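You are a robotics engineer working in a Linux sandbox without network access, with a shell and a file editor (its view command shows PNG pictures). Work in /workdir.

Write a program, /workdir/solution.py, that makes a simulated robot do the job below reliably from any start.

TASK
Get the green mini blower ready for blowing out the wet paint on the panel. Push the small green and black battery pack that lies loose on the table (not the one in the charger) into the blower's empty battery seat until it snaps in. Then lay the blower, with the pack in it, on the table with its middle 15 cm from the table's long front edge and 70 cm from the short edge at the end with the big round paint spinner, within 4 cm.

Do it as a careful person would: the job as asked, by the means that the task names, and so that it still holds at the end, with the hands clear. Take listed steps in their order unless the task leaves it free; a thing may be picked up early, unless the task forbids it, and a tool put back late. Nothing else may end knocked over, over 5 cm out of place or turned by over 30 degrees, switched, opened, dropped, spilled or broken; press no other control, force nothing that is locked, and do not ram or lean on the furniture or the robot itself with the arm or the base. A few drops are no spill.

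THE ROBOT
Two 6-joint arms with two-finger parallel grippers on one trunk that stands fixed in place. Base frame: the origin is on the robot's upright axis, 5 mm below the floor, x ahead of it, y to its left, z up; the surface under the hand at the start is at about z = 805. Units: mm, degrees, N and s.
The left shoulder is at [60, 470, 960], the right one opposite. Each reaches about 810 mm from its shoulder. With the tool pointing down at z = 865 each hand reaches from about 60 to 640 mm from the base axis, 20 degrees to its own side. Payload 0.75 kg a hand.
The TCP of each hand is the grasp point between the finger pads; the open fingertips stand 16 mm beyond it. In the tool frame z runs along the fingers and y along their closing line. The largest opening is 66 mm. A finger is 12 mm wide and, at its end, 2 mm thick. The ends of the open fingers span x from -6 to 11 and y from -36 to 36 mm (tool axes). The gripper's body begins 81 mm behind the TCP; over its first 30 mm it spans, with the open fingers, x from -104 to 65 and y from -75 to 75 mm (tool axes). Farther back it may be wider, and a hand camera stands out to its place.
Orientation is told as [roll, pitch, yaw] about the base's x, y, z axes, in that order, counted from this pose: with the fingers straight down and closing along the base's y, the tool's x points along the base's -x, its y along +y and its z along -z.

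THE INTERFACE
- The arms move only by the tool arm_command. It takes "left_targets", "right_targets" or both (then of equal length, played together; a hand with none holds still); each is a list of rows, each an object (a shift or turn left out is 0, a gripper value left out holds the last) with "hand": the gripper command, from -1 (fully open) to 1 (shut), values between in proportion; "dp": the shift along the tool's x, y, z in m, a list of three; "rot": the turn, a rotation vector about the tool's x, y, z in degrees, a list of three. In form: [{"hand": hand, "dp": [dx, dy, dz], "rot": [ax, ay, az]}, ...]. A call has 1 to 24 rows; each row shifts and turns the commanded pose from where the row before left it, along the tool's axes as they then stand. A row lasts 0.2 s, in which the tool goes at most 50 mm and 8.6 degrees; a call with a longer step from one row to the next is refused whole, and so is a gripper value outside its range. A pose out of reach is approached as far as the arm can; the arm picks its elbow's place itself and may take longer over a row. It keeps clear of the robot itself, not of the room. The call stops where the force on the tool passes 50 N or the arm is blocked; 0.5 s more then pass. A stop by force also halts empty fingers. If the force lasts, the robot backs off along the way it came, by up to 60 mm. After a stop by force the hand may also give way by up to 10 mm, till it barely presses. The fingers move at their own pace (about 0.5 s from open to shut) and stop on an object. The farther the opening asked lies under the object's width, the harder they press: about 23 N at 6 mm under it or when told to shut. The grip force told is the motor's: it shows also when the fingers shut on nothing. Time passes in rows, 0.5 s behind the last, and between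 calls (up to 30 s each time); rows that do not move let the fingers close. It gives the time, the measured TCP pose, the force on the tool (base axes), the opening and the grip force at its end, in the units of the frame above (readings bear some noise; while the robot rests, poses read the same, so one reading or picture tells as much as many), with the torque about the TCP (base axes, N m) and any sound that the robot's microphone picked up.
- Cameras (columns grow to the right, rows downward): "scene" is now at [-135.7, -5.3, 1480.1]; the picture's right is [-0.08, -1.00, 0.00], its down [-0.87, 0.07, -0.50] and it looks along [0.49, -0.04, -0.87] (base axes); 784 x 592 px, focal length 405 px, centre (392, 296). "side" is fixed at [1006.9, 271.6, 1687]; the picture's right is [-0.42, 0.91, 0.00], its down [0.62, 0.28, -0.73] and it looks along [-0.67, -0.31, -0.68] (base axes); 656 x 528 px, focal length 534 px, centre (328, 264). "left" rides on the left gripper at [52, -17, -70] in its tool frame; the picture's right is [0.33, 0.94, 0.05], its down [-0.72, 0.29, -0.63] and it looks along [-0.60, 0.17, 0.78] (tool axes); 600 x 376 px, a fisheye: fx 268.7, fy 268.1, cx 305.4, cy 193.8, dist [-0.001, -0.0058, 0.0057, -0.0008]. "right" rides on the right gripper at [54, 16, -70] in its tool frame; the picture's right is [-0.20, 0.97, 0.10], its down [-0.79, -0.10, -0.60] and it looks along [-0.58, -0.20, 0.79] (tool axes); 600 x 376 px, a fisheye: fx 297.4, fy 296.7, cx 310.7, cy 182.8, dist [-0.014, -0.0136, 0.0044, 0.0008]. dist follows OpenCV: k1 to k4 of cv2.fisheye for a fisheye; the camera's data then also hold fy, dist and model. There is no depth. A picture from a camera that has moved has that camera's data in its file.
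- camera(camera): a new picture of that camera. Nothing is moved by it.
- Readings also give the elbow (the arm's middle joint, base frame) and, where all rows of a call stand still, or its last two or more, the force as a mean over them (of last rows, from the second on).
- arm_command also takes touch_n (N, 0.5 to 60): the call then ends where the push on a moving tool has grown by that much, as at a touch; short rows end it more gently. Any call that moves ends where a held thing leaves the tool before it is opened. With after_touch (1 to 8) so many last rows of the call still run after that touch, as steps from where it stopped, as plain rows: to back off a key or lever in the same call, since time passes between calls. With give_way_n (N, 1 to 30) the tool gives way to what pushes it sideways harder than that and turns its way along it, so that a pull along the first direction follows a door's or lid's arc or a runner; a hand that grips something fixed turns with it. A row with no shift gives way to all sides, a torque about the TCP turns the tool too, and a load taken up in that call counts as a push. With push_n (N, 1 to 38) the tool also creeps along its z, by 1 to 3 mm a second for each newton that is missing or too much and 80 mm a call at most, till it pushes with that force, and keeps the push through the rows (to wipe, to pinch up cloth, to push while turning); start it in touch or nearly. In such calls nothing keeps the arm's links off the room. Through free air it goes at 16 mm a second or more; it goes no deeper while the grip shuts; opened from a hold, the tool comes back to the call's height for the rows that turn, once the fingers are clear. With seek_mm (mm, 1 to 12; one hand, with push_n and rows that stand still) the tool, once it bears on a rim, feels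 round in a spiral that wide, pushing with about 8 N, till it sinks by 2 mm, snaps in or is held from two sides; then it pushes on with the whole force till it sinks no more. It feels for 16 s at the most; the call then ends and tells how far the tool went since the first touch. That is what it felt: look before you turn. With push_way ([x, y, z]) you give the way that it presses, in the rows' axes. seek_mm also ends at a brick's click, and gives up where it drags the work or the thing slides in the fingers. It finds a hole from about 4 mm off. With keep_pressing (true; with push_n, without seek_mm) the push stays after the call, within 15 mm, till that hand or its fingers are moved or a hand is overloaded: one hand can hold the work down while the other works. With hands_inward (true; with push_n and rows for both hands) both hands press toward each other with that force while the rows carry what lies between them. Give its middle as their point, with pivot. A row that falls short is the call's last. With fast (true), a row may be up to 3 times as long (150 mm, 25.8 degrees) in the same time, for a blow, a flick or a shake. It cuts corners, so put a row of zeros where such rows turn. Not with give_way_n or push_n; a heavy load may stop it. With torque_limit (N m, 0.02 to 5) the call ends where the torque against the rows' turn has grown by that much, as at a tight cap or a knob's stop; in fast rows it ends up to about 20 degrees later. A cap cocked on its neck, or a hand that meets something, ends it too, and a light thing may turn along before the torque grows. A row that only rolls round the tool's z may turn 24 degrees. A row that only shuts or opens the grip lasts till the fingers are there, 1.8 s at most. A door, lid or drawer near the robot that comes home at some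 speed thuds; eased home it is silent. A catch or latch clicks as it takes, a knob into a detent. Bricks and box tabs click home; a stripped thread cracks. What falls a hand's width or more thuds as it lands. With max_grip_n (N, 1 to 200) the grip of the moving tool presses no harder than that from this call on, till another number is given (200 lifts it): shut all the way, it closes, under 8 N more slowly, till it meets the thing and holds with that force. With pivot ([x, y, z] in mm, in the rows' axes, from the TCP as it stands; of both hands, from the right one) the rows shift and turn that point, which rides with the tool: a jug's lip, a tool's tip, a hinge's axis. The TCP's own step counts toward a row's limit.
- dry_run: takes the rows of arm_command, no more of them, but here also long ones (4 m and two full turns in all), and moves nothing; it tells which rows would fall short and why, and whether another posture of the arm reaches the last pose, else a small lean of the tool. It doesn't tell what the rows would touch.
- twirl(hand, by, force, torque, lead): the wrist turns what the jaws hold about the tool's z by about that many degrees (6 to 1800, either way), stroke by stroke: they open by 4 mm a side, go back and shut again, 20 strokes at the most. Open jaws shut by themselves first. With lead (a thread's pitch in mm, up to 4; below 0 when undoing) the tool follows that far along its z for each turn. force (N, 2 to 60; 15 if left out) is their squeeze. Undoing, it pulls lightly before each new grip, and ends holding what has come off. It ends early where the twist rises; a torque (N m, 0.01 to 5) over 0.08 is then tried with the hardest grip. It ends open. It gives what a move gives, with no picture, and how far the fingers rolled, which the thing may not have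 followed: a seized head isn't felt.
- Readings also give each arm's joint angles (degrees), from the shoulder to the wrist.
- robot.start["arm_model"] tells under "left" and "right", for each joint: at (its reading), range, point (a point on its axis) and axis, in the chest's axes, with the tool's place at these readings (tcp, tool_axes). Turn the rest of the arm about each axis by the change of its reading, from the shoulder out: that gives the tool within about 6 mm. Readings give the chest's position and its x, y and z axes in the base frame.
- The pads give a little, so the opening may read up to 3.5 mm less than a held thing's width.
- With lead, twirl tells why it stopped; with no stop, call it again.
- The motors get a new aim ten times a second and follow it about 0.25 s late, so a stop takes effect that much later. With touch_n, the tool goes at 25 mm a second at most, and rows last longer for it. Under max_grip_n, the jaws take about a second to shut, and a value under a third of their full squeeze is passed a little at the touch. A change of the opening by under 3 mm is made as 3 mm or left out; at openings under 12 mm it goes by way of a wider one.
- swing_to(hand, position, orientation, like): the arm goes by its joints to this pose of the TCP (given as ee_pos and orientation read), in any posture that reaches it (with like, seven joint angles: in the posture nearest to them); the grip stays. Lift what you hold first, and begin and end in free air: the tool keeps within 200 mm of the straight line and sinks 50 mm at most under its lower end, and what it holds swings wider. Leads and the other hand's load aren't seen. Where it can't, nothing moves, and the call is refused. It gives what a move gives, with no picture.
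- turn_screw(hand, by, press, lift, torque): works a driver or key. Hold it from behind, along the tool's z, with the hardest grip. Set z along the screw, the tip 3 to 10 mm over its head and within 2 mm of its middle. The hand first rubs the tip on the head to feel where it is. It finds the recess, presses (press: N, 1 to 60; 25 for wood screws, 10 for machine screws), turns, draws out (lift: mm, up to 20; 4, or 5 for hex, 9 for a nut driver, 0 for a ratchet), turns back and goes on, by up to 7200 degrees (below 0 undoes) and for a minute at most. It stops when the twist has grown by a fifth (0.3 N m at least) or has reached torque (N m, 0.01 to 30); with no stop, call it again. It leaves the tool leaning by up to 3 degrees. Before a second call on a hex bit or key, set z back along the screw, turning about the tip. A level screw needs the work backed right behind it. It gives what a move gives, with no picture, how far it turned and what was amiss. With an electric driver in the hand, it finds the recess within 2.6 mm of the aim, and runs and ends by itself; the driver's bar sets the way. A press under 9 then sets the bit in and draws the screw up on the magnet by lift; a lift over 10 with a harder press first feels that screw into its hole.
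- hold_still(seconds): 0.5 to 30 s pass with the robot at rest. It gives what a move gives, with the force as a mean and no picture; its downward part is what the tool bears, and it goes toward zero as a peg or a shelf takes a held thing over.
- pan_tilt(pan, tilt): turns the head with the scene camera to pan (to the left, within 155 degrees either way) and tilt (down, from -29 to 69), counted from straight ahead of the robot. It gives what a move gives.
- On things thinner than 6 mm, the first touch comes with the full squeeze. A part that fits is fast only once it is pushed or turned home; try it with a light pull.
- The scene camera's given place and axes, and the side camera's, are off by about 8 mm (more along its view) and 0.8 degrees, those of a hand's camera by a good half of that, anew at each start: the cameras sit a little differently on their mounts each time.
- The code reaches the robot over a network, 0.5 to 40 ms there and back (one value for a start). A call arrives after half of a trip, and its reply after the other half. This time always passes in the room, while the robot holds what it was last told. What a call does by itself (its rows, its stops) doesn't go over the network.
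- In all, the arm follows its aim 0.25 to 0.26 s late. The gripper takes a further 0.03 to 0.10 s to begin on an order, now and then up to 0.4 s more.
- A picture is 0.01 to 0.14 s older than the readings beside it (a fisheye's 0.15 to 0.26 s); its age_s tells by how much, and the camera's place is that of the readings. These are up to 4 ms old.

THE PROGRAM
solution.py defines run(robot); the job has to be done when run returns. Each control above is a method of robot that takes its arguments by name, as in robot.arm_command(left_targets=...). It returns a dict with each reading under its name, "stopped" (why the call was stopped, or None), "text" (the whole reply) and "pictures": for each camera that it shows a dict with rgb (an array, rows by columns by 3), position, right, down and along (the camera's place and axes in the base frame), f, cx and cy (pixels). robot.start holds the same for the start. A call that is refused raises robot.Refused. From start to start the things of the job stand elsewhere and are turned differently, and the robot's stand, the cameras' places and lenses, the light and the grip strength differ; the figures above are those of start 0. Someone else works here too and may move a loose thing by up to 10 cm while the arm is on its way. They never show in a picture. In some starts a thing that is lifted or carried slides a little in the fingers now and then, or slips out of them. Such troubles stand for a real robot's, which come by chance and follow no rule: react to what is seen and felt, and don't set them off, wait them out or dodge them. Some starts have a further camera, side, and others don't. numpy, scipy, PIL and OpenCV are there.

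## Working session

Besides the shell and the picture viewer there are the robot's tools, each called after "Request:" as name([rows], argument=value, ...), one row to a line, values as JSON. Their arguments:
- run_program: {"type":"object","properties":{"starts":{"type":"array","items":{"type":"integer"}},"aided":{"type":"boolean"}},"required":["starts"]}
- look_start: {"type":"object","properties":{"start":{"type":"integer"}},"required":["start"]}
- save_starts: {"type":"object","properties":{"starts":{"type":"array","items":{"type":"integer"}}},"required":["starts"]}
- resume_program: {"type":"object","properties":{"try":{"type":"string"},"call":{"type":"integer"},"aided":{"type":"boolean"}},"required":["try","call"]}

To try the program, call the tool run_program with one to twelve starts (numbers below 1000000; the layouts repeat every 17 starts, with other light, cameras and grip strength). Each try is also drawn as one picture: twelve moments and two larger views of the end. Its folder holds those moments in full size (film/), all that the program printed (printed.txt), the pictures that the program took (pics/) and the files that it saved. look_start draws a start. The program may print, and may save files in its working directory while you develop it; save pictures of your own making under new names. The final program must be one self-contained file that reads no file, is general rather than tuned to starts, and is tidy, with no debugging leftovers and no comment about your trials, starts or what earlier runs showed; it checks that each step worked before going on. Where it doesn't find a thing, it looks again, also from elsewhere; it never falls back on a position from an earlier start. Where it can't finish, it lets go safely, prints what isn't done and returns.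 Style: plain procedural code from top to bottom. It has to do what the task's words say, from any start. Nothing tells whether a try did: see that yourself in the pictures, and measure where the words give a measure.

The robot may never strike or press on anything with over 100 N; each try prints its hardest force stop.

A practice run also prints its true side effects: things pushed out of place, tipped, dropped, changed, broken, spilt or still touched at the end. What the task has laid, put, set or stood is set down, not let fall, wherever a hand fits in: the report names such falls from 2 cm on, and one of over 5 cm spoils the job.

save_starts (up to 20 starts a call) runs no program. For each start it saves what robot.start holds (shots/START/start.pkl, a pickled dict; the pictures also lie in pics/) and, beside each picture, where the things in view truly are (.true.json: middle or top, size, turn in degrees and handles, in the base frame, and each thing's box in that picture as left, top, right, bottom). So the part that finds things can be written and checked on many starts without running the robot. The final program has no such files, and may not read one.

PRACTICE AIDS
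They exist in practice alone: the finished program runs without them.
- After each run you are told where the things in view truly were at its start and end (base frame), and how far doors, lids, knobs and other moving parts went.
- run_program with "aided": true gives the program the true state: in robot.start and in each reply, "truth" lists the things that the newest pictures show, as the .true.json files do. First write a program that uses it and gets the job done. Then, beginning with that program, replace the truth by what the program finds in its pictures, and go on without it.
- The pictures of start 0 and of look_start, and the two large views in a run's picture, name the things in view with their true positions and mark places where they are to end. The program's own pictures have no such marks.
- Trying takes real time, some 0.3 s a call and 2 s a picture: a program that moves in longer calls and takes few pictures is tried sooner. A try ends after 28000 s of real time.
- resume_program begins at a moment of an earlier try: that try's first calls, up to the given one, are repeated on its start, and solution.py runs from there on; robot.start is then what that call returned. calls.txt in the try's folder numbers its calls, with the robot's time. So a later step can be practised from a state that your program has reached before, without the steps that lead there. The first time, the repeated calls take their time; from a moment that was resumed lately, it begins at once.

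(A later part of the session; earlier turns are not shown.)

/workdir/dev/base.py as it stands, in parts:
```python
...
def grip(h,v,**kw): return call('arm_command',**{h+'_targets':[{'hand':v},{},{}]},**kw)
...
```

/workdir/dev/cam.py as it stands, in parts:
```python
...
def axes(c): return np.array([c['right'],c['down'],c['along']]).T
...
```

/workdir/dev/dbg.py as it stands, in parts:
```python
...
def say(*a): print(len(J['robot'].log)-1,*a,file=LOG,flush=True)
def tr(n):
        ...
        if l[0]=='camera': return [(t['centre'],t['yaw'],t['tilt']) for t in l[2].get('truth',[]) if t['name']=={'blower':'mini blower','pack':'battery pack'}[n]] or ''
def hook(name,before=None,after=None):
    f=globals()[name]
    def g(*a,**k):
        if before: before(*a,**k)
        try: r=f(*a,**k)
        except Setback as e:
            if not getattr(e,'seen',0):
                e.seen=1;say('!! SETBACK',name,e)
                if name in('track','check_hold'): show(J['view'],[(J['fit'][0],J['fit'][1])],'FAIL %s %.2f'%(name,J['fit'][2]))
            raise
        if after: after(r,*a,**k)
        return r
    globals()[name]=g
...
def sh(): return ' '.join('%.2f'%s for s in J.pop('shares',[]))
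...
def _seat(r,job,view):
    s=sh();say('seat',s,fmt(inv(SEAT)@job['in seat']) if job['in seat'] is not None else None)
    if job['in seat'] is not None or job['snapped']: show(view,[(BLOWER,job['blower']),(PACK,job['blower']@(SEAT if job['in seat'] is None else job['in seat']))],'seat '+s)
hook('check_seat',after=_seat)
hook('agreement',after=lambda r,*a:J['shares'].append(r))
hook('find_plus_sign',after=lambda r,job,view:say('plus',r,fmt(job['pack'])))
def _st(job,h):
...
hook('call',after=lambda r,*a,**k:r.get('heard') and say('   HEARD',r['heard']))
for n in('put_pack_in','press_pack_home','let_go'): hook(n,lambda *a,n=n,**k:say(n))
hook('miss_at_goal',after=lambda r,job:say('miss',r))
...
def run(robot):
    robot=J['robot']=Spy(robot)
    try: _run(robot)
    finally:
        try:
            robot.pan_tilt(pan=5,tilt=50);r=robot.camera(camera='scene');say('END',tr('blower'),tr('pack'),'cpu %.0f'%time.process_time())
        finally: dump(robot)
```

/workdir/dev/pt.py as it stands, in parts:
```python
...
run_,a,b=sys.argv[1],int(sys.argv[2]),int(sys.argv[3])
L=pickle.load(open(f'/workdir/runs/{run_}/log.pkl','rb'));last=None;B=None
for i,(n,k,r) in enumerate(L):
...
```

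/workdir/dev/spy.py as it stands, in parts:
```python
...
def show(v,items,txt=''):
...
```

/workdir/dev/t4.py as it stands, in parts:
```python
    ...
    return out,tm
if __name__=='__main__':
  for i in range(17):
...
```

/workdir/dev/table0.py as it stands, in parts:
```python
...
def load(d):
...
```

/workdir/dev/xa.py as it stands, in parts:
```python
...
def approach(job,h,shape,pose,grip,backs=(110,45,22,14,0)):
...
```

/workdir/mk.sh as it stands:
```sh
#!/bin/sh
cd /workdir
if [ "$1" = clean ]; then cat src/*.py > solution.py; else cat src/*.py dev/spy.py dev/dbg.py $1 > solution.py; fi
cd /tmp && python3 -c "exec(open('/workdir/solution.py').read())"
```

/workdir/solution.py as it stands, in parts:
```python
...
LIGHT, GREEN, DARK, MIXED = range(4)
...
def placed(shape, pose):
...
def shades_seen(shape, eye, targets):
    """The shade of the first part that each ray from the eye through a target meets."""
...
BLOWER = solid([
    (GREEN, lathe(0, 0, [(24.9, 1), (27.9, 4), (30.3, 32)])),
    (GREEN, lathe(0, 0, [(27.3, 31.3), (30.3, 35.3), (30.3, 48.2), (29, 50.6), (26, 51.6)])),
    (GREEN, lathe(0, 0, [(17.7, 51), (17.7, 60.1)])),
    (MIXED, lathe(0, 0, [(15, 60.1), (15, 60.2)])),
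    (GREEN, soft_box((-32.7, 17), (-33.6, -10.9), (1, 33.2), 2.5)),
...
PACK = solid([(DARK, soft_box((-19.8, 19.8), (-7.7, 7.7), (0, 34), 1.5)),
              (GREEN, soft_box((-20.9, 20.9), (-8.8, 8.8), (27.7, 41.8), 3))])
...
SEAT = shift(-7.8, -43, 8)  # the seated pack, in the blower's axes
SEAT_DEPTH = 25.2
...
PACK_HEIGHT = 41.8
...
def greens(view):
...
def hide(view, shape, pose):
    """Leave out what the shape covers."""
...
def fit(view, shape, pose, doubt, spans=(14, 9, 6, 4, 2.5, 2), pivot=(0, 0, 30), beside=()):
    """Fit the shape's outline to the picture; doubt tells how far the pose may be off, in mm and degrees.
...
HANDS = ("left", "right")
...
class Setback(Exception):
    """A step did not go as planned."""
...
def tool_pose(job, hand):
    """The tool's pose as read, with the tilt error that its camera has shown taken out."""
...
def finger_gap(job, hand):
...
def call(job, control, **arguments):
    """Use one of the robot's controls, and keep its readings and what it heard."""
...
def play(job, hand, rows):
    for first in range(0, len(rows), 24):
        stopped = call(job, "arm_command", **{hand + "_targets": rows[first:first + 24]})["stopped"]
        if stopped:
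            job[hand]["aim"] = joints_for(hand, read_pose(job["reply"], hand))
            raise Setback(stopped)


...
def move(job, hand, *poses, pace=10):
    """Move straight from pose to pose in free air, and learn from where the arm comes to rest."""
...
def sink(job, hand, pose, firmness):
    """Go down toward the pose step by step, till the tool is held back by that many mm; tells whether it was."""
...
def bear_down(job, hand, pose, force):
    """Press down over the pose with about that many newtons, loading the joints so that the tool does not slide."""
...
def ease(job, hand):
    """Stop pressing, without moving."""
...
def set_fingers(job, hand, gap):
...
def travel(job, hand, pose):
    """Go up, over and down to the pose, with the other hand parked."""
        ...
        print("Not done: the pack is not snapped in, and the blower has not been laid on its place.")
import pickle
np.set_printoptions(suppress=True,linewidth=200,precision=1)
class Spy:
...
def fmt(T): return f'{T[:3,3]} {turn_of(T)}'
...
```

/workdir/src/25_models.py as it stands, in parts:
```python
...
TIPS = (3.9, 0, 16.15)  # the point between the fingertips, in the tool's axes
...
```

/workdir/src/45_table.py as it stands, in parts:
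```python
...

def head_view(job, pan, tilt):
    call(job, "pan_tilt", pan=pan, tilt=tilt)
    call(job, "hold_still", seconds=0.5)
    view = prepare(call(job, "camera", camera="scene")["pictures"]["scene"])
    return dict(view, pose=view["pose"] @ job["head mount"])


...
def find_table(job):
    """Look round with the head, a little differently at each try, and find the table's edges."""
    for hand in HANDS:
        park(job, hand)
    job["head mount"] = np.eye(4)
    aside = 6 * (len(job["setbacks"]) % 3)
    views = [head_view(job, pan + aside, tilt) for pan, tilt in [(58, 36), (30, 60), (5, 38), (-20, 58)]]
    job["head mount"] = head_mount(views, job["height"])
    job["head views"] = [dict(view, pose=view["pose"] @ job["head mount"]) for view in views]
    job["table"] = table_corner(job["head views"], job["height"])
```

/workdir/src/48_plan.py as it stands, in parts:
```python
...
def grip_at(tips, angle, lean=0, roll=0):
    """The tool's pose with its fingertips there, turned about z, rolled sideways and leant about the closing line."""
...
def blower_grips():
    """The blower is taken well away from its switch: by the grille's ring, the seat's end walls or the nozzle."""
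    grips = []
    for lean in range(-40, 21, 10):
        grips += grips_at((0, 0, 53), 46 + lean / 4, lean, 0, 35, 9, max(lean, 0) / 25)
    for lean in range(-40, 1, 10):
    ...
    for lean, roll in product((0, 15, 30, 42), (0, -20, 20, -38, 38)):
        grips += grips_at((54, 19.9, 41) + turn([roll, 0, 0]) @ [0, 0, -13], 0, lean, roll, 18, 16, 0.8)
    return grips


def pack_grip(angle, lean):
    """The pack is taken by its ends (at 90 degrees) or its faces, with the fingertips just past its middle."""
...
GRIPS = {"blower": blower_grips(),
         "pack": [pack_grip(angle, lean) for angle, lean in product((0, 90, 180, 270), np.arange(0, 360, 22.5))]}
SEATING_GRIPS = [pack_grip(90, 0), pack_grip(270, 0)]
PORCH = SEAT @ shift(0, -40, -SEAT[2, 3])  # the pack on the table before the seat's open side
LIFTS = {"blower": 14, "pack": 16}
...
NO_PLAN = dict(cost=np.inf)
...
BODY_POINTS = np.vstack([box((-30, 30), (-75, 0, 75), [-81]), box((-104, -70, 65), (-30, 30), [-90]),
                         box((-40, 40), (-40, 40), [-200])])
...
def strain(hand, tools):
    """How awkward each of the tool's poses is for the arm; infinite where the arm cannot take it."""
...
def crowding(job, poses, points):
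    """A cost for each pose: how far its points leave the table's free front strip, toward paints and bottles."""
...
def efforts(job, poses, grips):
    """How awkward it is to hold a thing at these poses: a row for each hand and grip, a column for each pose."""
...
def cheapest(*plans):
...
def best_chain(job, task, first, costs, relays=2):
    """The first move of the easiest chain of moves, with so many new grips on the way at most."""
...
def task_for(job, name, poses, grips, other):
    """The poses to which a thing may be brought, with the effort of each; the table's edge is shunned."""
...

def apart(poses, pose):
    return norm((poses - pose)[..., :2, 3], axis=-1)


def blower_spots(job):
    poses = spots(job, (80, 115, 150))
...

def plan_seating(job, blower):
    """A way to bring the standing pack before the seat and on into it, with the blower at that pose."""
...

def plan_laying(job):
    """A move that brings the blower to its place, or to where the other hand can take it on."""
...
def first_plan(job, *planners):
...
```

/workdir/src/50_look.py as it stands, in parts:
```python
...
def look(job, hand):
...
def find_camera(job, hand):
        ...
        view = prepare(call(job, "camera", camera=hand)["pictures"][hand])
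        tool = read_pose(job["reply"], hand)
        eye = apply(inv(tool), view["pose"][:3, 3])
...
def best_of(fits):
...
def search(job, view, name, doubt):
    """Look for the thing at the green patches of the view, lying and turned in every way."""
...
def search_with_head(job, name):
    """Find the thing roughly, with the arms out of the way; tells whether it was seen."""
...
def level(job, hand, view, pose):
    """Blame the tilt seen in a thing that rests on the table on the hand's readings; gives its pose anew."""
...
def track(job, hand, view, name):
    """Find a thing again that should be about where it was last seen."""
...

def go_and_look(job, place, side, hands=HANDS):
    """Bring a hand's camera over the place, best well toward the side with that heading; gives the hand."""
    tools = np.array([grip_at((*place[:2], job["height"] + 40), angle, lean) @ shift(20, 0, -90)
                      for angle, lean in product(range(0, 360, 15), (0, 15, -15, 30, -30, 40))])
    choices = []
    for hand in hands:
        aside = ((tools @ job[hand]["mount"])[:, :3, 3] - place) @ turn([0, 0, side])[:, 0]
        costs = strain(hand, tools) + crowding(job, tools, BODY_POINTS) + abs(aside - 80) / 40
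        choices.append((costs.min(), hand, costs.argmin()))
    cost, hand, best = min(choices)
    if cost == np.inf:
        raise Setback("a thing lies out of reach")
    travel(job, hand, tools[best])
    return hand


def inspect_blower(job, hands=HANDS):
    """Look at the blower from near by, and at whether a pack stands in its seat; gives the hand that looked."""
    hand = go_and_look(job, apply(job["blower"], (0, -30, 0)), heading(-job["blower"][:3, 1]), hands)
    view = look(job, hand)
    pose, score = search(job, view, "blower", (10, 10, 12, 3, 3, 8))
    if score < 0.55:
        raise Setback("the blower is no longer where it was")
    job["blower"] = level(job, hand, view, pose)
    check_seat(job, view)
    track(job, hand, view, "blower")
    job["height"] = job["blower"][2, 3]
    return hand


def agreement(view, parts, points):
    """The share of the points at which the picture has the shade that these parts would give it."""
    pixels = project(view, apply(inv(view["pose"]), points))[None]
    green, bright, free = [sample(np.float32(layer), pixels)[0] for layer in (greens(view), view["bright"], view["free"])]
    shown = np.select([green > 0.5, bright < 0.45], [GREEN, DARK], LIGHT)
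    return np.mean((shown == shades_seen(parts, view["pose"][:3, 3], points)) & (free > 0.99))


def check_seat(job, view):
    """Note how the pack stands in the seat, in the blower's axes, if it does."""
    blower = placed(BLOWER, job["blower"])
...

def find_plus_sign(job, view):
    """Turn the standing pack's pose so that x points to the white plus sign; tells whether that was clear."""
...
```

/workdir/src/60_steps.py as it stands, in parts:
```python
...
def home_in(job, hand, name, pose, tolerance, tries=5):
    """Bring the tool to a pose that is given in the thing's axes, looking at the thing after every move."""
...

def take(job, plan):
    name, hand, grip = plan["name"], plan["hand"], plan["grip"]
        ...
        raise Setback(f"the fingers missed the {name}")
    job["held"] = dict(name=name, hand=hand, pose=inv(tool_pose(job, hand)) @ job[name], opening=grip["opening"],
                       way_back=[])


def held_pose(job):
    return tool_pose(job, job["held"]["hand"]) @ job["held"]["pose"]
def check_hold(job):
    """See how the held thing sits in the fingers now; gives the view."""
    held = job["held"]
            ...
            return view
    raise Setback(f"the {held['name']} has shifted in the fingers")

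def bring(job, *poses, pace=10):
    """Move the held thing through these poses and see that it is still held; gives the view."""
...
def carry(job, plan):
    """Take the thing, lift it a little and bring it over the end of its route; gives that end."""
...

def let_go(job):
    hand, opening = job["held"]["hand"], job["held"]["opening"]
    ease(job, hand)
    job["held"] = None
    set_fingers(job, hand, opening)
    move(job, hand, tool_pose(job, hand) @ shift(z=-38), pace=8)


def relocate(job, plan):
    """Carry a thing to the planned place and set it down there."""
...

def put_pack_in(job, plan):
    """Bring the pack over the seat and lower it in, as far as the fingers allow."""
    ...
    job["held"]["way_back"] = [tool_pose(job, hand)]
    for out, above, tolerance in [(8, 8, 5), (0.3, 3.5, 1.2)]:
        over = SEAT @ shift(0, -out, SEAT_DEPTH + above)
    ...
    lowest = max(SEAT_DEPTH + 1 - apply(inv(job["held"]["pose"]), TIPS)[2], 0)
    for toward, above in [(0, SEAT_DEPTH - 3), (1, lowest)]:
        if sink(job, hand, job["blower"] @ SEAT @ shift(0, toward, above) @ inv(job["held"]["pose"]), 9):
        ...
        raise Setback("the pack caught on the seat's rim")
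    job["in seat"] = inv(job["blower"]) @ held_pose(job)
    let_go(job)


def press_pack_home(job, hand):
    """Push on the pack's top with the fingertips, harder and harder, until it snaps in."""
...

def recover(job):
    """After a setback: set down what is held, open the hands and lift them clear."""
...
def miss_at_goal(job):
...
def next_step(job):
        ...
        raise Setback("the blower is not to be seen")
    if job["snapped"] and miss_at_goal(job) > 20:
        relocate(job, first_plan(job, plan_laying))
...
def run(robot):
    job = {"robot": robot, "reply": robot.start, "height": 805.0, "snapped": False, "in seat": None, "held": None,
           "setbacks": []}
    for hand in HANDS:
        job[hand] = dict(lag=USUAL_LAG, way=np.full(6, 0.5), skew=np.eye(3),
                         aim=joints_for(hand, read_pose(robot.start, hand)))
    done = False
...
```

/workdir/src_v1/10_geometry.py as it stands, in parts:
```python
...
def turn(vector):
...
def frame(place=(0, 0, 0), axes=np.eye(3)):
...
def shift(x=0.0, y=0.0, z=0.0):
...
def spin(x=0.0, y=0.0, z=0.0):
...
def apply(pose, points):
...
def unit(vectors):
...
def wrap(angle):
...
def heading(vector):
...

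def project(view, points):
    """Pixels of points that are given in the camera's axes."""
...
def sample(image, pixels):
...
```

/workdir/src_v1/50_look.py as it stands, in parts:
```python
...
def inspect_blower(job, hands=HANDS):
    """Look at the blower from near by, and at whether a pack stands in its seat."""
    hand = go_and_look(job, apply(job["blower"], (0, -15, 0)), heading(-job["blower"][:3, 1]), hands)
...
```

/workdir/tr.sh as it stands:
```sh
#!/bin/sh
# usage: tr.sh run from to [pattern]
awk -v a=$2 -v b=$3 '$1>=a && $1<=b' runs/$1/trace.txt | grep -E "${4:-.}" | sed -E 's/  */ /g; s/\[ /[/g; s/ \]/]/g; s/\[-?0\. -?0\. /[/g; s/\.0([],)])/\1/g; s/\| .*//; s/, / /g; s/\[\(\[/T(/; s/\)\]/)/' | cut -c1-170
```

View /workdir/m1.png

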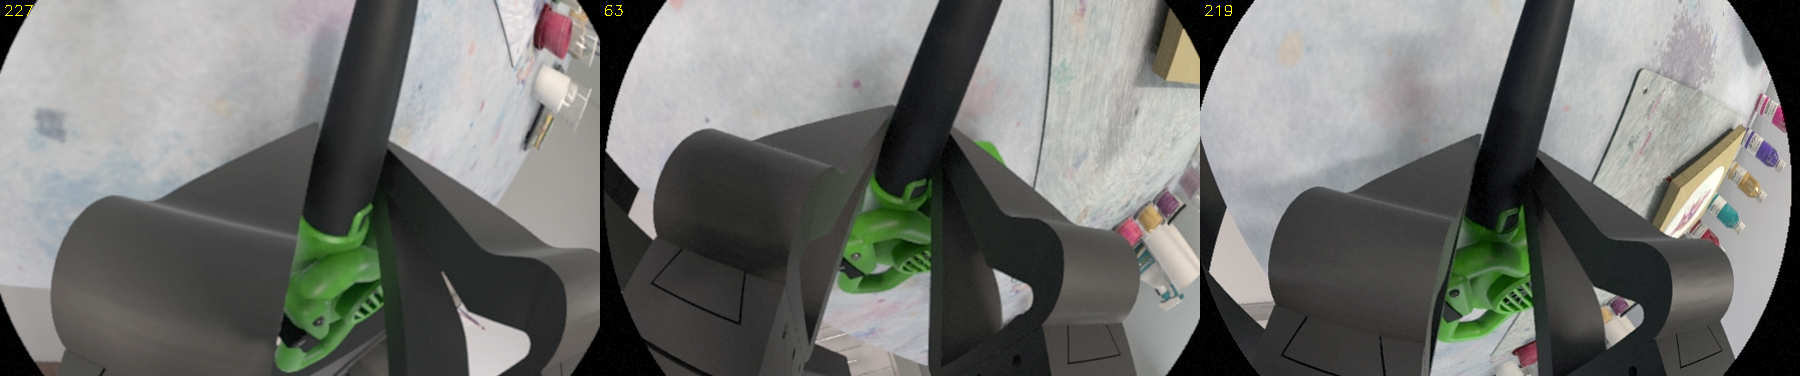

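```bash
cd /workdir && cat > dev/state.py <<'E'
"""state.py RUN CALL : replay the run's own program against its log up to CALL; write dev/st.py with the job state."""
import sys,pickle,base64,os,numpy as np
def replay(run_,n):
    L=pickle.load(open(f'/workdir/runs/{run_}/log.pkl','rb'))
    src=open(f'/workdir/runs/{run_}/solution.py').read().split('import pickle\n')[0]
    G={};exec(src,G);J={}
    class Stop(BaseException): pass
    class Fake:
        start=L[0][2];i=0
        class Refused(Exception): pass
        def __getattr__(s,name):
            def f(**k):
                if s.i==n: raise Stop
                s.i+=1;assert L[s.i][0]==name,(s.i,name,L[s.i][0]);return L[s.i][2]
            return f
    c=G['call'];G['call']=lambda job,*a,**k:(J.update(job=job),c(job,*a,**k))[1];G['print']=lambda *a:None
    try: G['run'](Fake())
    except Stop: pass
    job=J['job'];aim={h:G['read_pose'](L[0][2],h) for h in G['HANDS']}
    for name,k,r in L[:n+1]:
        for h in aim:
            for row in k.get(h+'_targets',[]): aim[h]=aim[h]@G['frame'](np.array(row.get('dp',[0,0,0]))*1000,G['turn'](row.get('rot',[0,0,0])))
            if h+'_targets' in k and r['stopped']: aim[h]=G['read_pose'](r,h)
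    for h in aim: job[h]['aim']=G['joints_for'](h,aim[h])
    return job,L
if __name__=='__main__':
    job,L=replay(sys.argv[1],int(sys.argv[2]))
    job={k:v for k,v in job.items() if k not in('robot','reply','head views')}
    open('/workdir/dev/st.py','w').write(f"""
import base64
STATE=pickle.loads(base64.b64decode({base64.b64encode(pickle.dumps(job))!r}))
_rec=recover
def recover(job):
    if STATE:
        job.update(STATE);STATE.clear();T=job['table'];job['head views']=None;J['job']=job
        globals()['table_corner']=lambda *a:T
        if 'FIRST' in globals():
            FIRST(job)
    _rec(job)
""")
E
sed -i 's/dev\/dbg.py \$1 >/dev\/dbg.py "$@" >/' mk.sh
python3 - <<'E'
p='/workdir/src/50_look.py';s=open(p).read()
a=s.index('def go_and_look');b=s.index('def find_plus_sign')
s=s[:a]+'''def go_and_look(job, place, side, hands=HANDS):
    """Bring a hand's camera to look at the place aslant, best from the side with that heading; gives the hand."""
    target = (*place[:2], job["height"] + 40)
    tools = np.array([grip_at(target, angle, lean) @ shift(aside, 0, -80)
                      for angle, lean, aside in product(range(0, 360, 15), (0, 10, -15, 25, -30, 40), (0, 25))])
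    choices = []
    for hand in hands:
        eyes = unit((tools @ job[hand]["mount"])[:, :3, 3] - target)
        costs = (strain(hand, tools) + crowding(job, tools, BODY_POINTS)
                 + abs(np.degrees(np.arccos(eyes[:, 2])) - 34) / 6 + abs(wrap(heading(eyes.T) - side)) / 50)
        choices.append((costs.min(), hand, costs.argmin()))
    cost, hand, best = min(choices)
    if cost == np.inf:
        raise Setback("a thing lies out of reach")
    travel(job, hand, tools[best])
    return hand


def inspect_blower(job, hands=HANDS):
    """Look at the blower from near by, and at whether a pack stands in its seat; gives the hand that looked."""
    side = heading(-job["blower"][:3, 1]) + 25 * variation(job)
    hand = go_and_look(job, apply(job["blower"], (0, -30, 0)), side, hands)
    view = look(job, hand)
    pose, score = search(job, view, "blower", (10, 10, 12, 3, 3, 8))
    if score < 0.55:
        raise Setback("the blower is no longer where it was")
    job["blower"] = level(job, hand, view, pose)
    check_seat(job, view)
    track(job, hand, view, "blower")
    job["height"] = job["blower"][2, 3]
    return hand


def shades_shown(view, points):
    """The shades that the picture has at these points; mixed where they are hidden."""
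    pixels = project(view, apply(inv(view["pose"]), points))[None]
    green, dark, free = [sample(np.float32(layer), pixels)[0] > 0.5
                         for layer in (greens(view), view["bright"] < 0.45, view["free"])]
    return np.select([~free, green, dark], [MIXED, GREEN, DARK], LIGHT)


def check_seat(job, view):
    """Note how the pack stands in the seat, in the blower's axes, if the picture is better explained with it."""
    blower, eye = placed(BLOWER, job["blower"]), view["pose"][:3, 3]
    points = apply(job["blower"] @ SEAT, np.random.default_rng(0).uniform((-25, -25, 0), (25, 12, 62), (4000, 3)))
    shown = shades_shown(view, points)
    wrong_if_empty = np.mean(shown != shades_seen(blower, eye, points))
    found = []
    for rise, tilt in product((0, 8, 16), (0, 12, -8)):
        start = job["blower"] @ SEAT @ shift(0, min(tilt, 0) / 3, rise) @ spin(x=tilt)
        pose, share = fit(view, PACK, start, (1, 1.5, 4, 4, 2, 1), (8, 6, 4, 2.5, 2), (0, 0, 10), blower)
        gain = wrong_if_empty - np.mean(shown != shades_seen(blower + placed(PACK, pose), eye, points))
        found.append((pose, gain * share * (share > 0.4)))
    pose, score = best_of(found)
    job["in seat"] = inv(job["blower"]) @ pose if score > 0.01 else None


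def inspect_pack(job):
    """Find the loose pack from near by: where the head sees it, or else all round the blower."""
    stations = [(job["blower"][:3, 3] + turn([0, 0, angle]) @ [50, 0, 0], angle) for angle in (0, -90, 90, 180)]
    if search_with_head(job, "pack"):
        away = heading(job["pack"][:3, 3] - job["blower"][:3, 3])
        stations = [(job["pack"][:3, 3], away + angle) for angle in (0, 70, -70)] + stations
    for place, side in stations:
        hand = go_and_look(job, place, side)
        view = look(job, hand)
        blower, score = search(job, view, "blower", (10, 10, 8, 2, 2, 8))
        if score > 0.6 and norm(blower[:3, 3] - place) < 150:
            blower = job["blower"] = level(job, hand, view, blower)
        hide(view, BLOWER, blower if score > 0.6 else job["blower"])
        pose, score = search(job, view, "pack", (10, 10, 6, 2, 2, 8))
        if score > 0.55 and apart(pose, job["blower"] @ SEAT) > 17:
            job["pack"] = level(job, hand, view, pose)
            if job["pack"][2, 2] < 0.9 or find_plus_sign(job, view):
                return
    raise Setback("the loose pack is not to be seen")


'''+s[b:]
open(p,'w').write(s)

p='/workdir/src/45_table.py';s=open(p).read()
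s=s.replace('''    aside = 6 * (len(job["setbacks"]) % 3)
    views = [head_view(job, pan + aside, tilt)''','''    views = [head_view(job, pan + 6 * variation(job), tilt)''')
s=s.replace('''def head_view(''','''def variation(job):
    """0 at first, then 1 or -1 by turns, so that a look that failed is not repeated from the very same place."""
    return (len(job["setbacks"]) + 1) % 3 - 1


def head_view(''',1)
open(p,'w').write(s)

p='/workdir/src/48_plan.py';s=open(p).read()
s=s.replace("0, lean, roll, 18, 16, 0.8)","0, lean, roll, 18, 16, 1.8)")
a=s.index('def apart');b=s.index('def blower_spots');ap=s[a:b];s=s[:a]+s[b:]
open(p,'w').write(s)
p='/workdir/src/10_geometry.py';s=open(p).read()
s=s.replace("def project(",ap.replace("):\n",'):\n    """How far poses are from another along the table."""\n',1)+"def project(",1)
open(p,'w').write(s)

p='/workdir/src/60_steps.py';s=open(p).read()
s=s.replace('''    raise Setback(f"the {held['name']} has shifted in the fingers")''','''    if held["name"] == "pack" or abs(finger_gap(job, held["hand"]) - held["grip"]["width"]) > 5:
        raise Setback(f"the {held['name']} has shifted in the fingers")
    return view''')
s=s.replace('''opening=grip["opening"],
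                       way_back=[])''','''grip=grip, way_back=[])''').replace('''job["held"]["opening"]''','''job["held"]["grip"]["opening"]''')
s=s.replace('"""See how the held thing sits in the fingers now; gives the view."""','"""See how the held thing sits in the fingers now, unless they hide it; gives the view."""')
s=s.replace("(0.3, 3.5, 1.2)]","(1.5, 3.5, 1.2)]").replace("[(0, SEAT_DEPTH - 3), (1, lowest)]","[(-1.5, SEAT_DEPTH - 4), (0.3, lowest)]")
a=s.index('def press_pack_home');b=s.index('def recover')
s=s[:a]+'''def top_offset(job):
    """How far the top of the pack in the seat is from where it belongs, in the blower's axes."""
    return apply(job["in seat"], (0, 0, PACK_HEIGHT)) - apply(SEAT, (0, 0, PACK_HEIGHT))


def press_pack_home(job, hand):
    """Set the fingertips on the pack, draw it upright, and push harder and harder until it snaps in."""
    ways = np.array([SEAT @ grip_at((0, 0, PACK_HEIGHT), angle, lean) for lean in (0, 20, -20) for angle in (90, -90)])
    tools = job["blower"] @ ways
    turning = norm((tools - tool_pose(job, hand))[:, :3, :3], axis=(1, 2))
    costs = strain(hand, shift(z=20) @ tools) + 100 * (1 + tools[:, 2, 2]) + turning
    if costs.min() == np.inf:
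        raise Setback("the seat is out of reach")
    home, offset = ways[costs.argmin()], top_offset(job)
    travel(job, hand, shift(z=60) @ job["blower"] @ home)
    track(job, hand, look(job, hand), "blower")
    home_in(job, hand, "blower", shift(z=10) @ frame(offset) @ home, 1.5)
    set_fingers(job, hand, 14)
    sink(job, hand, job["blower"] @ shift(*offset[:2], -6) @ home, 4)
    for part in np.linspace(1, 0, int(norm(offset[:2]) / 2) + 2)[1:]:
        bear_down(job, hand, job["blower"] @ frame(offset * part) @ home, 6)
    for force in range(10, 55, 4):
        bear_down(job, hand, job["blower"] @ shift(y=1.5) @ home, force)
        if job["snapped"] or norm(job["reply"][hand + "_ft_force"]) > 42:
            break
    call(job, "hold_still", seconds=0.5)
    ease(job, hand)
    move(job, hand, tool_pose(job, hand) @ shift(z=-25), pace=8)
    set_fingers(job, hand, 66)


'''+s[b:]
s=s.replace('''    job["in seat"] = inv(job["blower"]) @ held_pose(job)
    let_go(job)
''','''    let_go(job)
''').replace('''    move(job, hand, tool_pose(job, hand) @ shift(z=-38), pace=8)
''','''    move(job, hand, tool_pose(job, hand) @ shift(z=-38), pace=8)
    set_fingers(job, hand, 66)
''').replace('''    let_go(job)
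    set_fingers(job, plan["hand"], 66)
''','''    let_go(job)
''')
a=s.index('    if job["snapped"] and miss_at_goal');b=s.index('def run')
s=s[:a]+'''    by_head, miss = job["blower"], miss_at_goal(job)
    hand = inspect_blower(job)
    if job["in seat"] is None:
        inspect_pack(job)
        job["snapped"] = False
        plan = plan_seating(job, job["blower"])
        if plan is NO_PLAN:
            relocate(job, first_plan(job, plan_blower_to_pack, plan_standing_pack, plan_making_room))
        else:
            inspect_blower(job, [plan["hand"]])
            put_pack_in(job, plan)
    elif not job["snapped"] or norm(top_offset(job)) > 4.5:
        press_pack_home(job, hand)
    elif miss > 20:
        job["blower"] = by_head
        relocate(job, first_plan(job, plan_laying))
    else:
        return True
    return False


'''+s[b:]
open(p,'w').write(s)
p='/workdir/dev/dbg.py';s=open(p).read()
s=s.replace("hook('agreement',after=lambda r,*a:J['shares'].append(r))","hook('best_of',after=lambda r,f:J.update(best=r[1]))")
s=s.replace("s=sh();say('seat',s,fmt(inv(SEAT)@job['in seat']) if job['in seat'] is not None else None)","s='%.2f score %.3f'%(max(J.pop('shares')),J['best']);say('seat',s,(fmt(inv(SEAT)@job['in seat'])+' top '+str(top_offset(job))) if job['in seat'] is not None else None,rel())")
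s=s.replace("def hook(","""def rel():
    b,p=tr('blower'),tr('pack')
    if not(b and p): return ''
    B=frame(b[0][0])@spin(z=b[0][1])@shift(-30.5,4,-30.5)
    return 'TRUE mid %s tilt %s'%((apply(inv(B@SEAT),p[0][0])-[0,0,21]).round(),p[0][2])
def hook(""")
open(p,'w').write(s)
E
cat > dev/x4.py <<'E'
class Quit(BaseException): pass
def FIRST(job):
    for k in range(2):
        set_fingers(job,'right',66)
        h=inspect_blower(job,['right'])
        press_pack_home(job,h)
    inspect_blower(job,['right'])
    raise Quit
_run2=run
def run(robot):
    try: _run2(robot)
    except Quit: pass
E
python3 dev/state.py 012_start14 145 && ./mk.sh dev/st.py dev/x4.py; grep -n '^ *14[4-6]' runs/012_start14/calls.txt | cut -c1-100
```

```text
144:144 207.6 s arm_command
145:145 207.6 s camera
146:146 209.0 s arm_command
```

Request:
resume_program(try="012_start14", call=145, aided=true)

```text
start 14: the program ran to its end; ended at 277 s after 61 calls; force stops 0; side effects: none; picture: runs/013_start14/film.png
truly, at the start (base frame, mm): mini blower middle [438.0, 14.0, 822.0], turned -70.0 degrees; pouring table front top [391.0, -92.0, 791.0], turned -86.0 degrees; blower impeller middle [432.0, 44.0, 846.0], turned to 0.0 degrees (shut 0.0, open 360.0); blower switch middle [470.0, 54.0, 845.0], turned to 8.0 degrees (shut 8.0, open -8.0); battery pack middle [426.0, -283.0, 812.0], turned -57.0 degrees; bottle cap middle [640.0, -210.0, 976.0], turned 162.0 degrees; washing-up liquid bottle middle [640.0, -210.0, 888.0], turned 162.0 degrees
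truly, at the end (base frame, mm): mini blower middle [469.0, -140.0, 822.0], turned 19.0 degrees; pouring table front top [391.0, -92.0, 791.0], turned -86.0 degrees; blower impeller middle [439.0, -146.0, 846.0], turned to -0.0 degrees (shut 0.0, open 360.0); battery pack middle [445.0, -190.0, 820.0], turned 19.0 degrees; blower switch middle [430.0, -107.0, 845.0], turned to 8.0 degrees (shut 8.0, open -8.0); washing-up liquid bottle middle [640.0, -210.0, 888.0], turned 162.0 degrees; bottle cap middle [640.0, -210.0, 976.0], turned 162.0 degrees; crimson paint pot middle [649.0, -404.0, 815.0], turned -26.0 degrees; crimson paint lid middle [649.0, -404.0, 796.0], turned -26.0 degrees; wet painted panel middle [752.0, -23.0, 808.0], turned -135.0 degrees; thin white paint pot middle [745.0, -395.0, 817.0], turned 44.0 degrees; thin white paint lid middle [745.0, -395.0, 796.0], turned 44.0 degrees; magenta paint pot middle [809.0, -376.0, 817.0], turned -152.0 degrees; white paint cup middle [642.0, -560.0, 841.0], turned -86.0 degrees; magenta paint lid middle [809.0, -376.0, 796.0], turned -152.0 degrees
truly, parts that move: blower impeller turns from 0 (shut) to 360 (open) degrees: 0 at the start, 0 to 0 on the way, -0 at the end; blower switch turns from 8 (shut) to -8 (open) degrees: 8 at the start, 8 to 8 on the way, 8 at the end
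```

```bash
cd /workdir && ./tr.sh 013_start14 0 100 'seat|SETB|HEARD|track'
```

```text
3 seat 0.51 score 0.023 [-0.5 1.1 12.5] [14.7 -0.4 -0.2] top [-0.7 -9.5 11.1] TRUE mid [1. -3. 10.] tilt 15
3 track right blower 0.92 [439.3 -154.5 788.2] [24.1] skew [3. 2.5] T(475 -151 822] 19 0)
5 track right blower 0.94 [444.3 -154.4 789.6] [23.7] skew [2.6 2.5] T(475 -151 822] 19 0)
7 track right blower 0.91 [442.7 -155.4 790.] [23.9] skew [2.5 2.4] T(475 -151 822] 19 0)
9 track right blower 0.91 [442.6 -155.4 789.9] [23.8] skew [2.5 2.5] T(475 -151 822] 19 0)
18 sink True tips-seat [1.2 -9.8 48.2] z 862.3 F [4.2 1.7 10.2] short 12.5
19 bear 6 tips-seat [1.1 -10.2 47.9] z 861.9 F [2.6 -1.1 8.9]
20 bear 6 tips-seat [0.4 -8.7 48.] z 862.0 F [1.3 -1.4 10.4]
21 bear 6 tips-seat [0.2 -6.5 47.9] z 861.9 F [-1.4 -3 8.3]
22 bear 6 tips-seat [-0.9 -4.9 47.6] z 861.6 F [-9.5 -9.8 7.4]
23 bear 6 tips-seat [-1. -3.9 47.7] z 861.7 F [-9.4 -9.8 8.2]
24 bear 10 tips-seat [-1. -2.3 47.4] z 861.4 F [-5.8 -6.9 10.4]
25 bear 14 tips-seat [-1.2 -2.5 46.] z 860.0 F [0.8 -1.7 14.2]
26 HEARD snap
26 bear 18 tips-seat [-1.7 -2.2 44.] z 858.0 F [1.2 -1.3 18.4]
33 seat 0.55 score 0.029 [-0.1 -0.5 2.5] [16.2 -0.8 -0.5] top [-0.8 -12.1 0.8] TRUE mid [-0. -5. 0.] tilt 21
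33 track right blower 0.94 [434.1 -143.4 788.5] [23.8] skew [3.2 2.6] T(471 -140 822] 19 0)
35 track right blower 0.95 [439.3 -143.3 789.9] [23.2] skew [2.5 2.7] T(471 -140 822] 19 0)
37 track right blower 0.92 [438.2 -144.2 790.1] [23.7] skew [2.3 2.3] T(471 -140 822] 19 0)
39 track right blower 0.92 [438.1 -144. 789.9] [23.7] skew [2.3 2.3] T(471 -140 822] 19 0)
45 sink True tips-seat [0.5 -11.8 44.9] z 859.0 F [1.8 0.5 13.2] short 9.1
46 bear 6 tips-seat [0.4 -11.7 44.9] z 859.0 F [-2.5 -2.5 10.3]
47 bear 6 tips-seat [0.3 -11.7 45.] z 859.1 F [-4.8 -6.3 8]
48 bear 6 tips-seat [-0.9 -9.3 45.] z 859.1 F [-8.2 -8.2 7.2]
49 bear 6 tips-seat [-0.9 -7.5 45.] z 859.1 F [-7 -7.3 7.7]
50 bear 6 tips-seat [-1.1 -6.1 44.8] z 858.9 F [-9.4 -9.6 7.4]
51 bear 6 tips-seat [-0.9 -3.7 44.7] z 858.8 F [-8.5 -8.2 8.2]
52 bear 6 tips-seat [-1.2 -2.1 44.7] z 858.8 F [-9.3 -9.2 6.9]
53 bear 10 tips-seat [-2.3 1.2 42.7] z 856.8 F [-6.5 -5.2 10.6]
59 seat 0.95 score 0.095 [-0.3 -0.9 1.9] [0.3 -0.8 0.1] top [-0.9 -1.1 1.9] TRUE mid [-1. -0. -0.] tilt 0
59 track right blower 0.95 [435.4 -143.8 787.9] [23.3] skew [2.9 2.7] T(469 -140 822] 19 0)
```

View /workdir/runs/013_start14/sheet0.jpg

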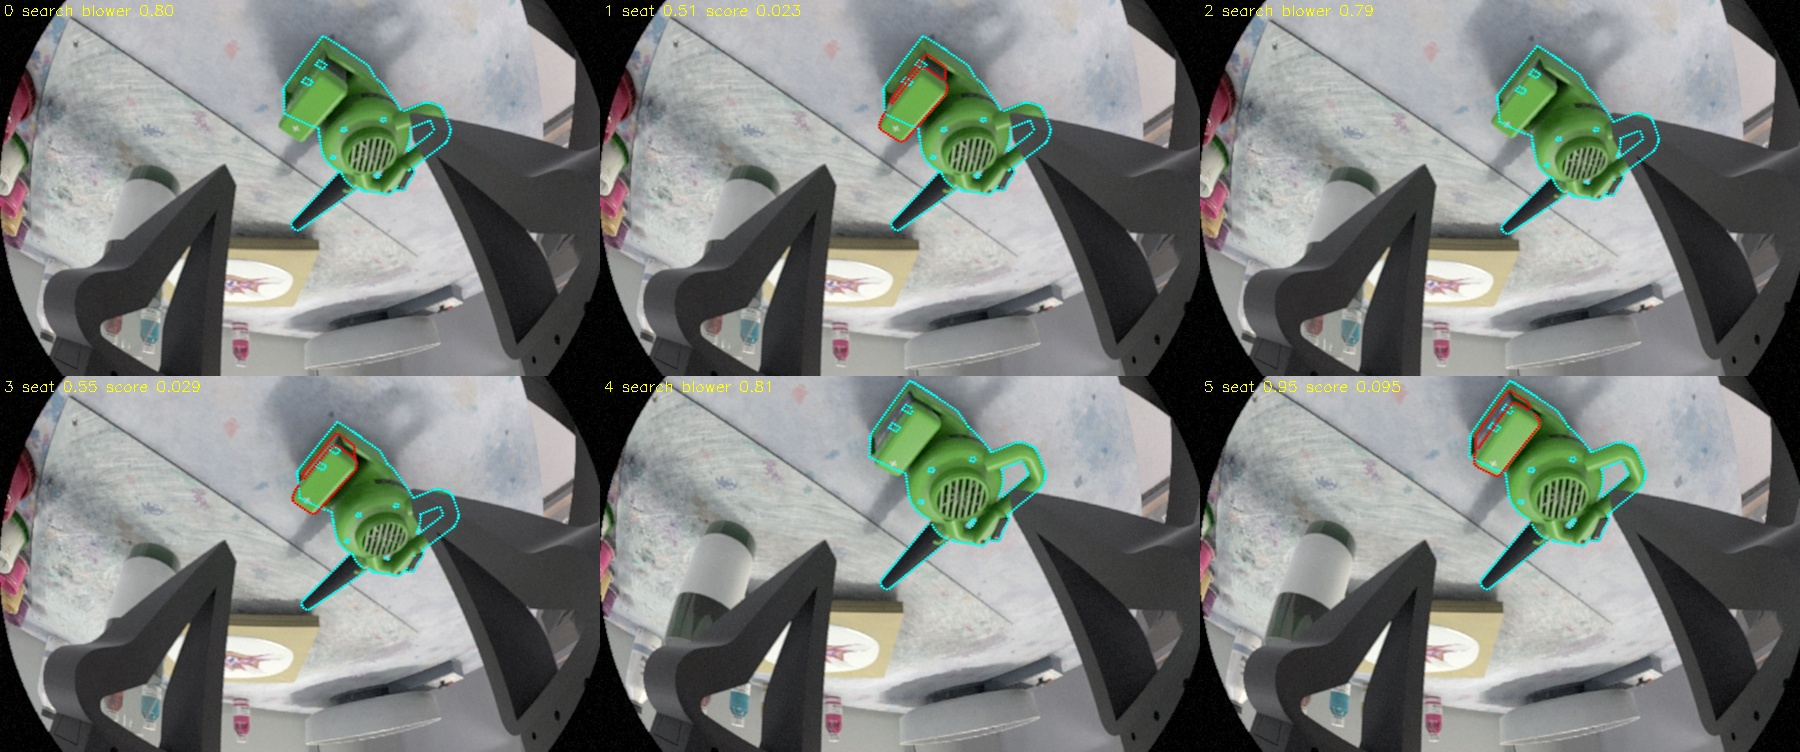

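```bash
cd /workdir && cat > dev/quit.py <<'E'
class Quit(BaseException): pass
_run2=run
def run(robot):
    try: _run2(robot)
    except Quit: pass
def peek(job,h,txt):
    v=look(job,h);say(txt,_st(job,h),'gap',finger_gap(job,h),rel());show(v,[],txt)
E
cat > dev/x4.py <<'E'
def FIRST(job):
    h='right'
    peek(job,h,'start');ease(job,h);call(job,'hold_still',seconds=.5);peek(job,h,'eased')
    set_fingers(job,h,44);peek(job,h,'44')
    call(job,'hold_still',seconds=2);peek(job,h,'wait')
    set_fingers(job,h,58);peek(job,h,'58')
    for k in range(3):
        move(job,h,tool_pose(job,h)@shift(z=-9),pace=8);peek(job,h,'up')
    raise Quit
E
sed -i "s/robot.pan_tilt(pan=5,tilt=50);/robot.pan_tilt(pan=5,tilt=50);/" dev/dbg.py
python3 dev/state.py 012_start14 140 && ./mk.sh dev/st.py dev/quit.py dev/x4.py
```

```text
(no output)
```

Request:
resume_program(try="012_start14", call=140, aided=true)

```text
start 14: the program ran to its end; ended at 214 s after 18 calls; force stops 0; side effects: the hand isn't clear of blower; picture: runs/014_start14/film.png
truly, at the start (base frame, mm): mini blower middle [438.0, 14.0, 822.0], turned -70.0 degrees; pouring table front top [391.0, -92.0, 791.0], turned -86.0 degrees; blower impeller middle [432.0, 44.0, 846.0], turned to 0.0 degrees (shut 0.0, open 360.0); blower switch middle [470.0, 54.0, 845.0], turned to 8.0 degrees (shut 8.0, open -8.0); battery pack middle [426.0, -283.0, 812.0], turned -57.0 degrees; bottle cap middle [640.0, -210.0, 976.0], turned 162.0 degrees; washing-up liquid bottle middle [640.0, -210.0, 888.0], turned 162.0 degrees
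truly, at the end (base frame, mm): mini blower middle [476.0, -151.0, 822.0], turned 19.0 degrees; pouring table front top [391.0, -92.0, 791.0], turned -86.0 degrees; battery pack middle [454.0, -203.0, 830.0], turned 20.0 degrees; blower impeller middle [446.0, -157.0, 846.0], turned to -0.0 degrees (shut 0.0, open 360.0); blower switch middle [437.0, -118.0, 845.0], turned to 8.0 degrees (shut 8.0, open -8.0); washing-up liquid bottle middle [640.0, -210.0, 888.0], turned 162.0 degrees; bottle cap middle [640.0, -210.0, 976.0], turned 162.0 degrees; crimson paint pot middle [649.0, -404.0, 815.0], turned -26.0 degrees; crimson paint lid middle [649.0, -404.0, 796.0], turned -26.0 degrees; wet painted panel middle [752.0, -23.0, 808.0], turned -135.0 degrees; thin white paint pot middle [745.0, -395.0, 817.0], turned 44.0 degrees; thin white paint lid middle [745.0, -395.0, 796.0], turned 44.0 degrees; magenta paint pot middle [809.0, -376.0, 817.0], turned -152.0 degrees; magenta paint lid middle [809.0, -376.0, 796.0], turned -152.0 degrees; white paint cup middle [642.0, -560.0, 841.0], turned -86.0 degrees
truly, parts that move: blower impeller turns from 0 (shut) to 360 (open) degrees: 0 at the start, 0 to 0 on the way, -0 at the end; blower switch turns from 8 (shut) to -8 (open) degrees: 8 at the start, 8 to 8 on the way, 8 at the end
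```

```bash
cd /workdir && ./tr.sh 014_start14 0 100
```

```text
1 start tips-seat [1.6 1.6 31.3] z 844.9 F [-8.4 -6.3 5.3] gap 40.1 TRUE mid [-0. 1. 12.] tilt 1
4 eased tips-seat [2.3 1.9 29.6] z 843.2 F [2.8 1.9 3.1] gap 40.1 TRUE mid [0. 2. 10.] tilt 1
6 44 tips-seat [1.6 1.8 29.6] z 843.2 F [-10.6 -8.4 0.8] gap 44.2 TRUE mid [1. -3. 10.] tilt 14
8 wait tips-seat [1.6 1.8 29.6] z 843.2 F [-11.1 -7.6 0.5] gap 44.2 TRUE mid [1. -3. 10.] tilt 14
10 58 tips-seat [1.2 1.5 29.1] z 842.7 F [-12 -8.3 -0.3] gap 58.1 TRUE mid [1. -3. 10.] tilt 14
12 up tips-seat [0.5 1.7 37.3] z 850.9 F [-1 0.1 -7.9] gap 58.1 TRUE mid [1. -3. 10.] tilt 14
14 up tips-seat [0.7 1.7 46.2] z 859.8 F [-0.2 0.3 -8.3] gap 58.1 TRUE mid [1. -3. 10.] tilt 14
16 up tips-seat [0.8 1.5 55.7] z 869.3 F [0.9 2 -7.8] gap 58.1 TRUE mid [1. -3. 10.] tilt 14
18 END T(476 -151 822] 19 0) [([454 -203 830] 20 14)] cpu 1
```

```bash
cd /workdir && python3 - <<'E'
p='/workdir/src/48_plan.py';s=open(p).read()
s=s.replace("SEATING_GRIPS = [pack_grip(90, 0), pack_grip(270, 0)]\n","""# For seating, the fingertips stay high enough on the pack's ends to clear the seat's walls.
SEATING_GRIPS = [dict(pose=grip_at((0, 0, SEAT_DEPTH + 1.5), angle), width=41, opening=58, cost=cost)
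                 for angle, cost in [(90, 0), (270, 0.4)]]
""")
s=s.replace('''def plan_laying(job):''','''def plan_at_seat(job, pose):
    """The handiest way to bring the fingers to a pack that has this pose in the blower's axes."""
    grips = [dict(grip, pose=pose @ grip["pose"]) for grip in SEATING_GRIPS]
    costs = efforts(job, np.array([job["blower"]]), grips).ravel()
    return cheapest(*[dict(name="blower", hand=hand, grip=grip, route=[job["blower"]], cost=cost)
                      for (hand, grip), cost in zip(product(HANDS, grips), costs)])


def plan_seat_in_reach(job):
    task = task_for(job, "blower", blower_spots(job), GRIPS["blower"], None)
    return best_chain(job, task, job["blower"], 2 * efforts(job, task["poses"] @ job["in seat"], SEATING_GRIPS).min(0))


def plan_laying(job):''')
open(p,'w').write(s)

p='/workdir/src/50_look.py';s=open(p).read()
s=s.replace("product((0, 8, 16), (0, 12, -8))","product((0, 8, 16), (0, 12, 24, -8))").replace("(share > 0.4)))","(share > 0.3)))")
open(p,'w').write(s)

p='/workdir/src/60_steps.py';s=open(p).read()
a=s.index('def take');b=s.index('def held_pose')
s=s[:a]+'''def approach(job, plan):
    """Bring the fingers, opened for the planned grip, to just short of it."""
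    name, hand, grip = plan["name"], plan["hand"], plan["grip"]
    travel(job, hand, job[name] @ grip["pose"] @ shift(z=-85))
    track(job, hand, look(job, hand), name)
    home_in(job, hand, name, grip["pose"] @ shift(z=-38), 5)
    if apart(job[name], plan["route"][0]) > 25:
        raise Setback(f"the {name} has been moved")
    set_fingers(job, hand, grip["opening"])
    home_in(job, hand, name, grip["pose"] @ shift(z=-15), 2)


def take(job, plan):
    name, hand, grip = plan["name"], plan["hand"], plan["grip"]
    approach(job, plan)
    home_in(job, hand, name, grip["pose"], 2.2, tries=2)
    set_fingers(job, hand, 0)
    if abs(finger_gap(job, hand) - grip["width"]) > 5:
        raise Setback(f"the fingers missed the {name}")
    job["held"] = dict(name=name, hand=hand, pose=inv(tool_pose(job, hand)) @ job[name], grip=grip, way_back=[])


'''+s[b:]
a=s.index('def put_pack_in');b=s.index('def recover')
s=s[:a]+'''def push_home(job, hand, pose):
    """Push down over the pose, harder and harder, until the pack is heard to snap in."""
    for force in range(10, 55, 4):
        bear_down(job, hand, pose, force)
        if job["snapped"] or norm(job["reply"][hand + "_ft_force"]) > 41:
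            break
    call(job, "hold_still", seconds=0.5)


def put_pack_in(job, plan):
    """Bring the pack over the seat, lower it in and push it home."""
    hand = plan["hand"]
    carry(job, plan)
    held = job["held"]
    if apply(inv(held["pose"]), TIPS)[2] > PACK_HEIGHT - 10:
        raise Setback("the pack has slid too far down to be pushed in")
    bring(job, job["blower"] @ PORCH @ shift(z=SEAT[2, 3] + SEAT_DEPTH + 8))
    held["way_back"] = [tool_pose(job, hand)]
    for out, above, tolerance in [(8, 8, 5), (1.5, 3.5, 1.2)]:
        over = SEAT @ shift(0, -out, SEAT_DEPTH + above)
        for _ in range(6):
            view = bring(job, job["blower"] @ over, pace=6)
            hide(view, PACK, held_pose(job))
            track(job, hand, view, "blower")
            if apart(job["blower"] @ over, held_pose(job)) < tolerance:
                break
    seat = job["blower"] @ SEAT
    for offset in [(0, -1.5, SEAT_DEPTH - 4), (0, 0, SEAT_DEPTH - 9), (0, 0, -3)]:
        if sink(job, hand, seat @ frame(offset) @ inv(held["pose"]), 9):
            break
    if (inv(seat) @ held_pose(job))[2, 3] > SEAT_DEPTH - 4:
        raise Setback("the pack caught on the seat's rim")
    held["way_back"] = []
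    push_home(job, hand, seat @ inv(held["pose"]))
    let_go(job)


def top_offset(job):
    """How far the top of the pack in the seat is from where it belongs, in the blower's axes."""
    return apply(job["in seat"], (0, 0, PACK_HEIGHT)) - apply(SEAT, (0, 0, PACK_HEIGHT))


def press_on_top(job, plan):
    """Push the pack home with the fingertips on its top."""
    hand = plan["hand"]
    approach(job, plan)
    set_fingers(job, hand, 14)
    sink(job, hand, shift(z=-12) @ job["blower"] @ plan["grip"]["pose"], 4)
    push_home(job, hand, job["blower"] @ plan["grip"]["pose"])
    ease(job, hand)
    move(job, hand, tool_pose(job, hand) @ shift(z=-25), pace=8)


def straighten(job, plan):
    """Take the pack where it stands in the seat, set it upright in the middle and push it home."""
    take(job, plan)
    home = job["blower"] @ SEAT @ inv(job["in seat"]) @ plan["grip"]["pose"]
    move(job, plan["hand"], shift(z=job["in seat"][2, 3] - SEAT[2, 3]) @ home, pace=6)
    push_home(job, plan["hand"], home)
    let_go(job)


def mend_seating(job):
    """A pack that sits high or askew in the seat is pressed on its top and taken anew, by turns."""
    job["pressed"] = norm(top_offset(job)[:2]) < 3.5 if job["snapped"] else not job["pressed"]
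    on_top = frame(top_offset(job)) @ SEAT @ shift(z=PACK_HEIGHT - SEAT_DEPTH - 1.5)
    plan = plan_at_seat(job, on_top if job["pressed"] else job["in seat"] @ shift(z=4))
    if plan is NO_PLAN:
        relocate(job, first_plan(job, plan_seat_in_reach))
    elif job["pressed"]:
        press_on_top(job, plan)
    else:
        straighten(job, plan)


'''+s[b:]
s=s.replace("        press_pack_home(job, hand)\n","        mend_seating(job)\n").replace("    hand = inspect_blower(job)\n","    inspect_blower(job)\n").replace('''"held": None,
           "setbacks": []}''','''"held": None,
           "pressed": False, "setbacks": []}''')
open(p,'w').write(s)
p='/workdir/src/50_look.py';s=open(p).read()
s=s.replace('''    job["height"] = job["blower"][2, 3]
    return hand
''','''    job["height"] = job["blower"][2, 3]
''').replace("stands in its seat; gives the hand that looked.","stands in its seat.")
open(p,'w').write(s)
p='/workdir/dev/dbg.py';s=open(p).read()
s=s.replace("'press_pack_home',","'press_on_top','straighten',")
open(p,'w').write(s)
E
cat > dev/x4.py <<'E'
def FIRST(job):
    job['pressed']=False
    for k in range(3):
        inspect_blower(job)
        if norm(top_offset(job))<4.5 and job['snapped']: break
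        mend_seating(job);_rec(job)
    raise Quit
E
python3 dev/state.py 012_start14 164 && ./mk.sh dev/st.py dev/quit.py dev/x4.py
```

```text
(no output)
```

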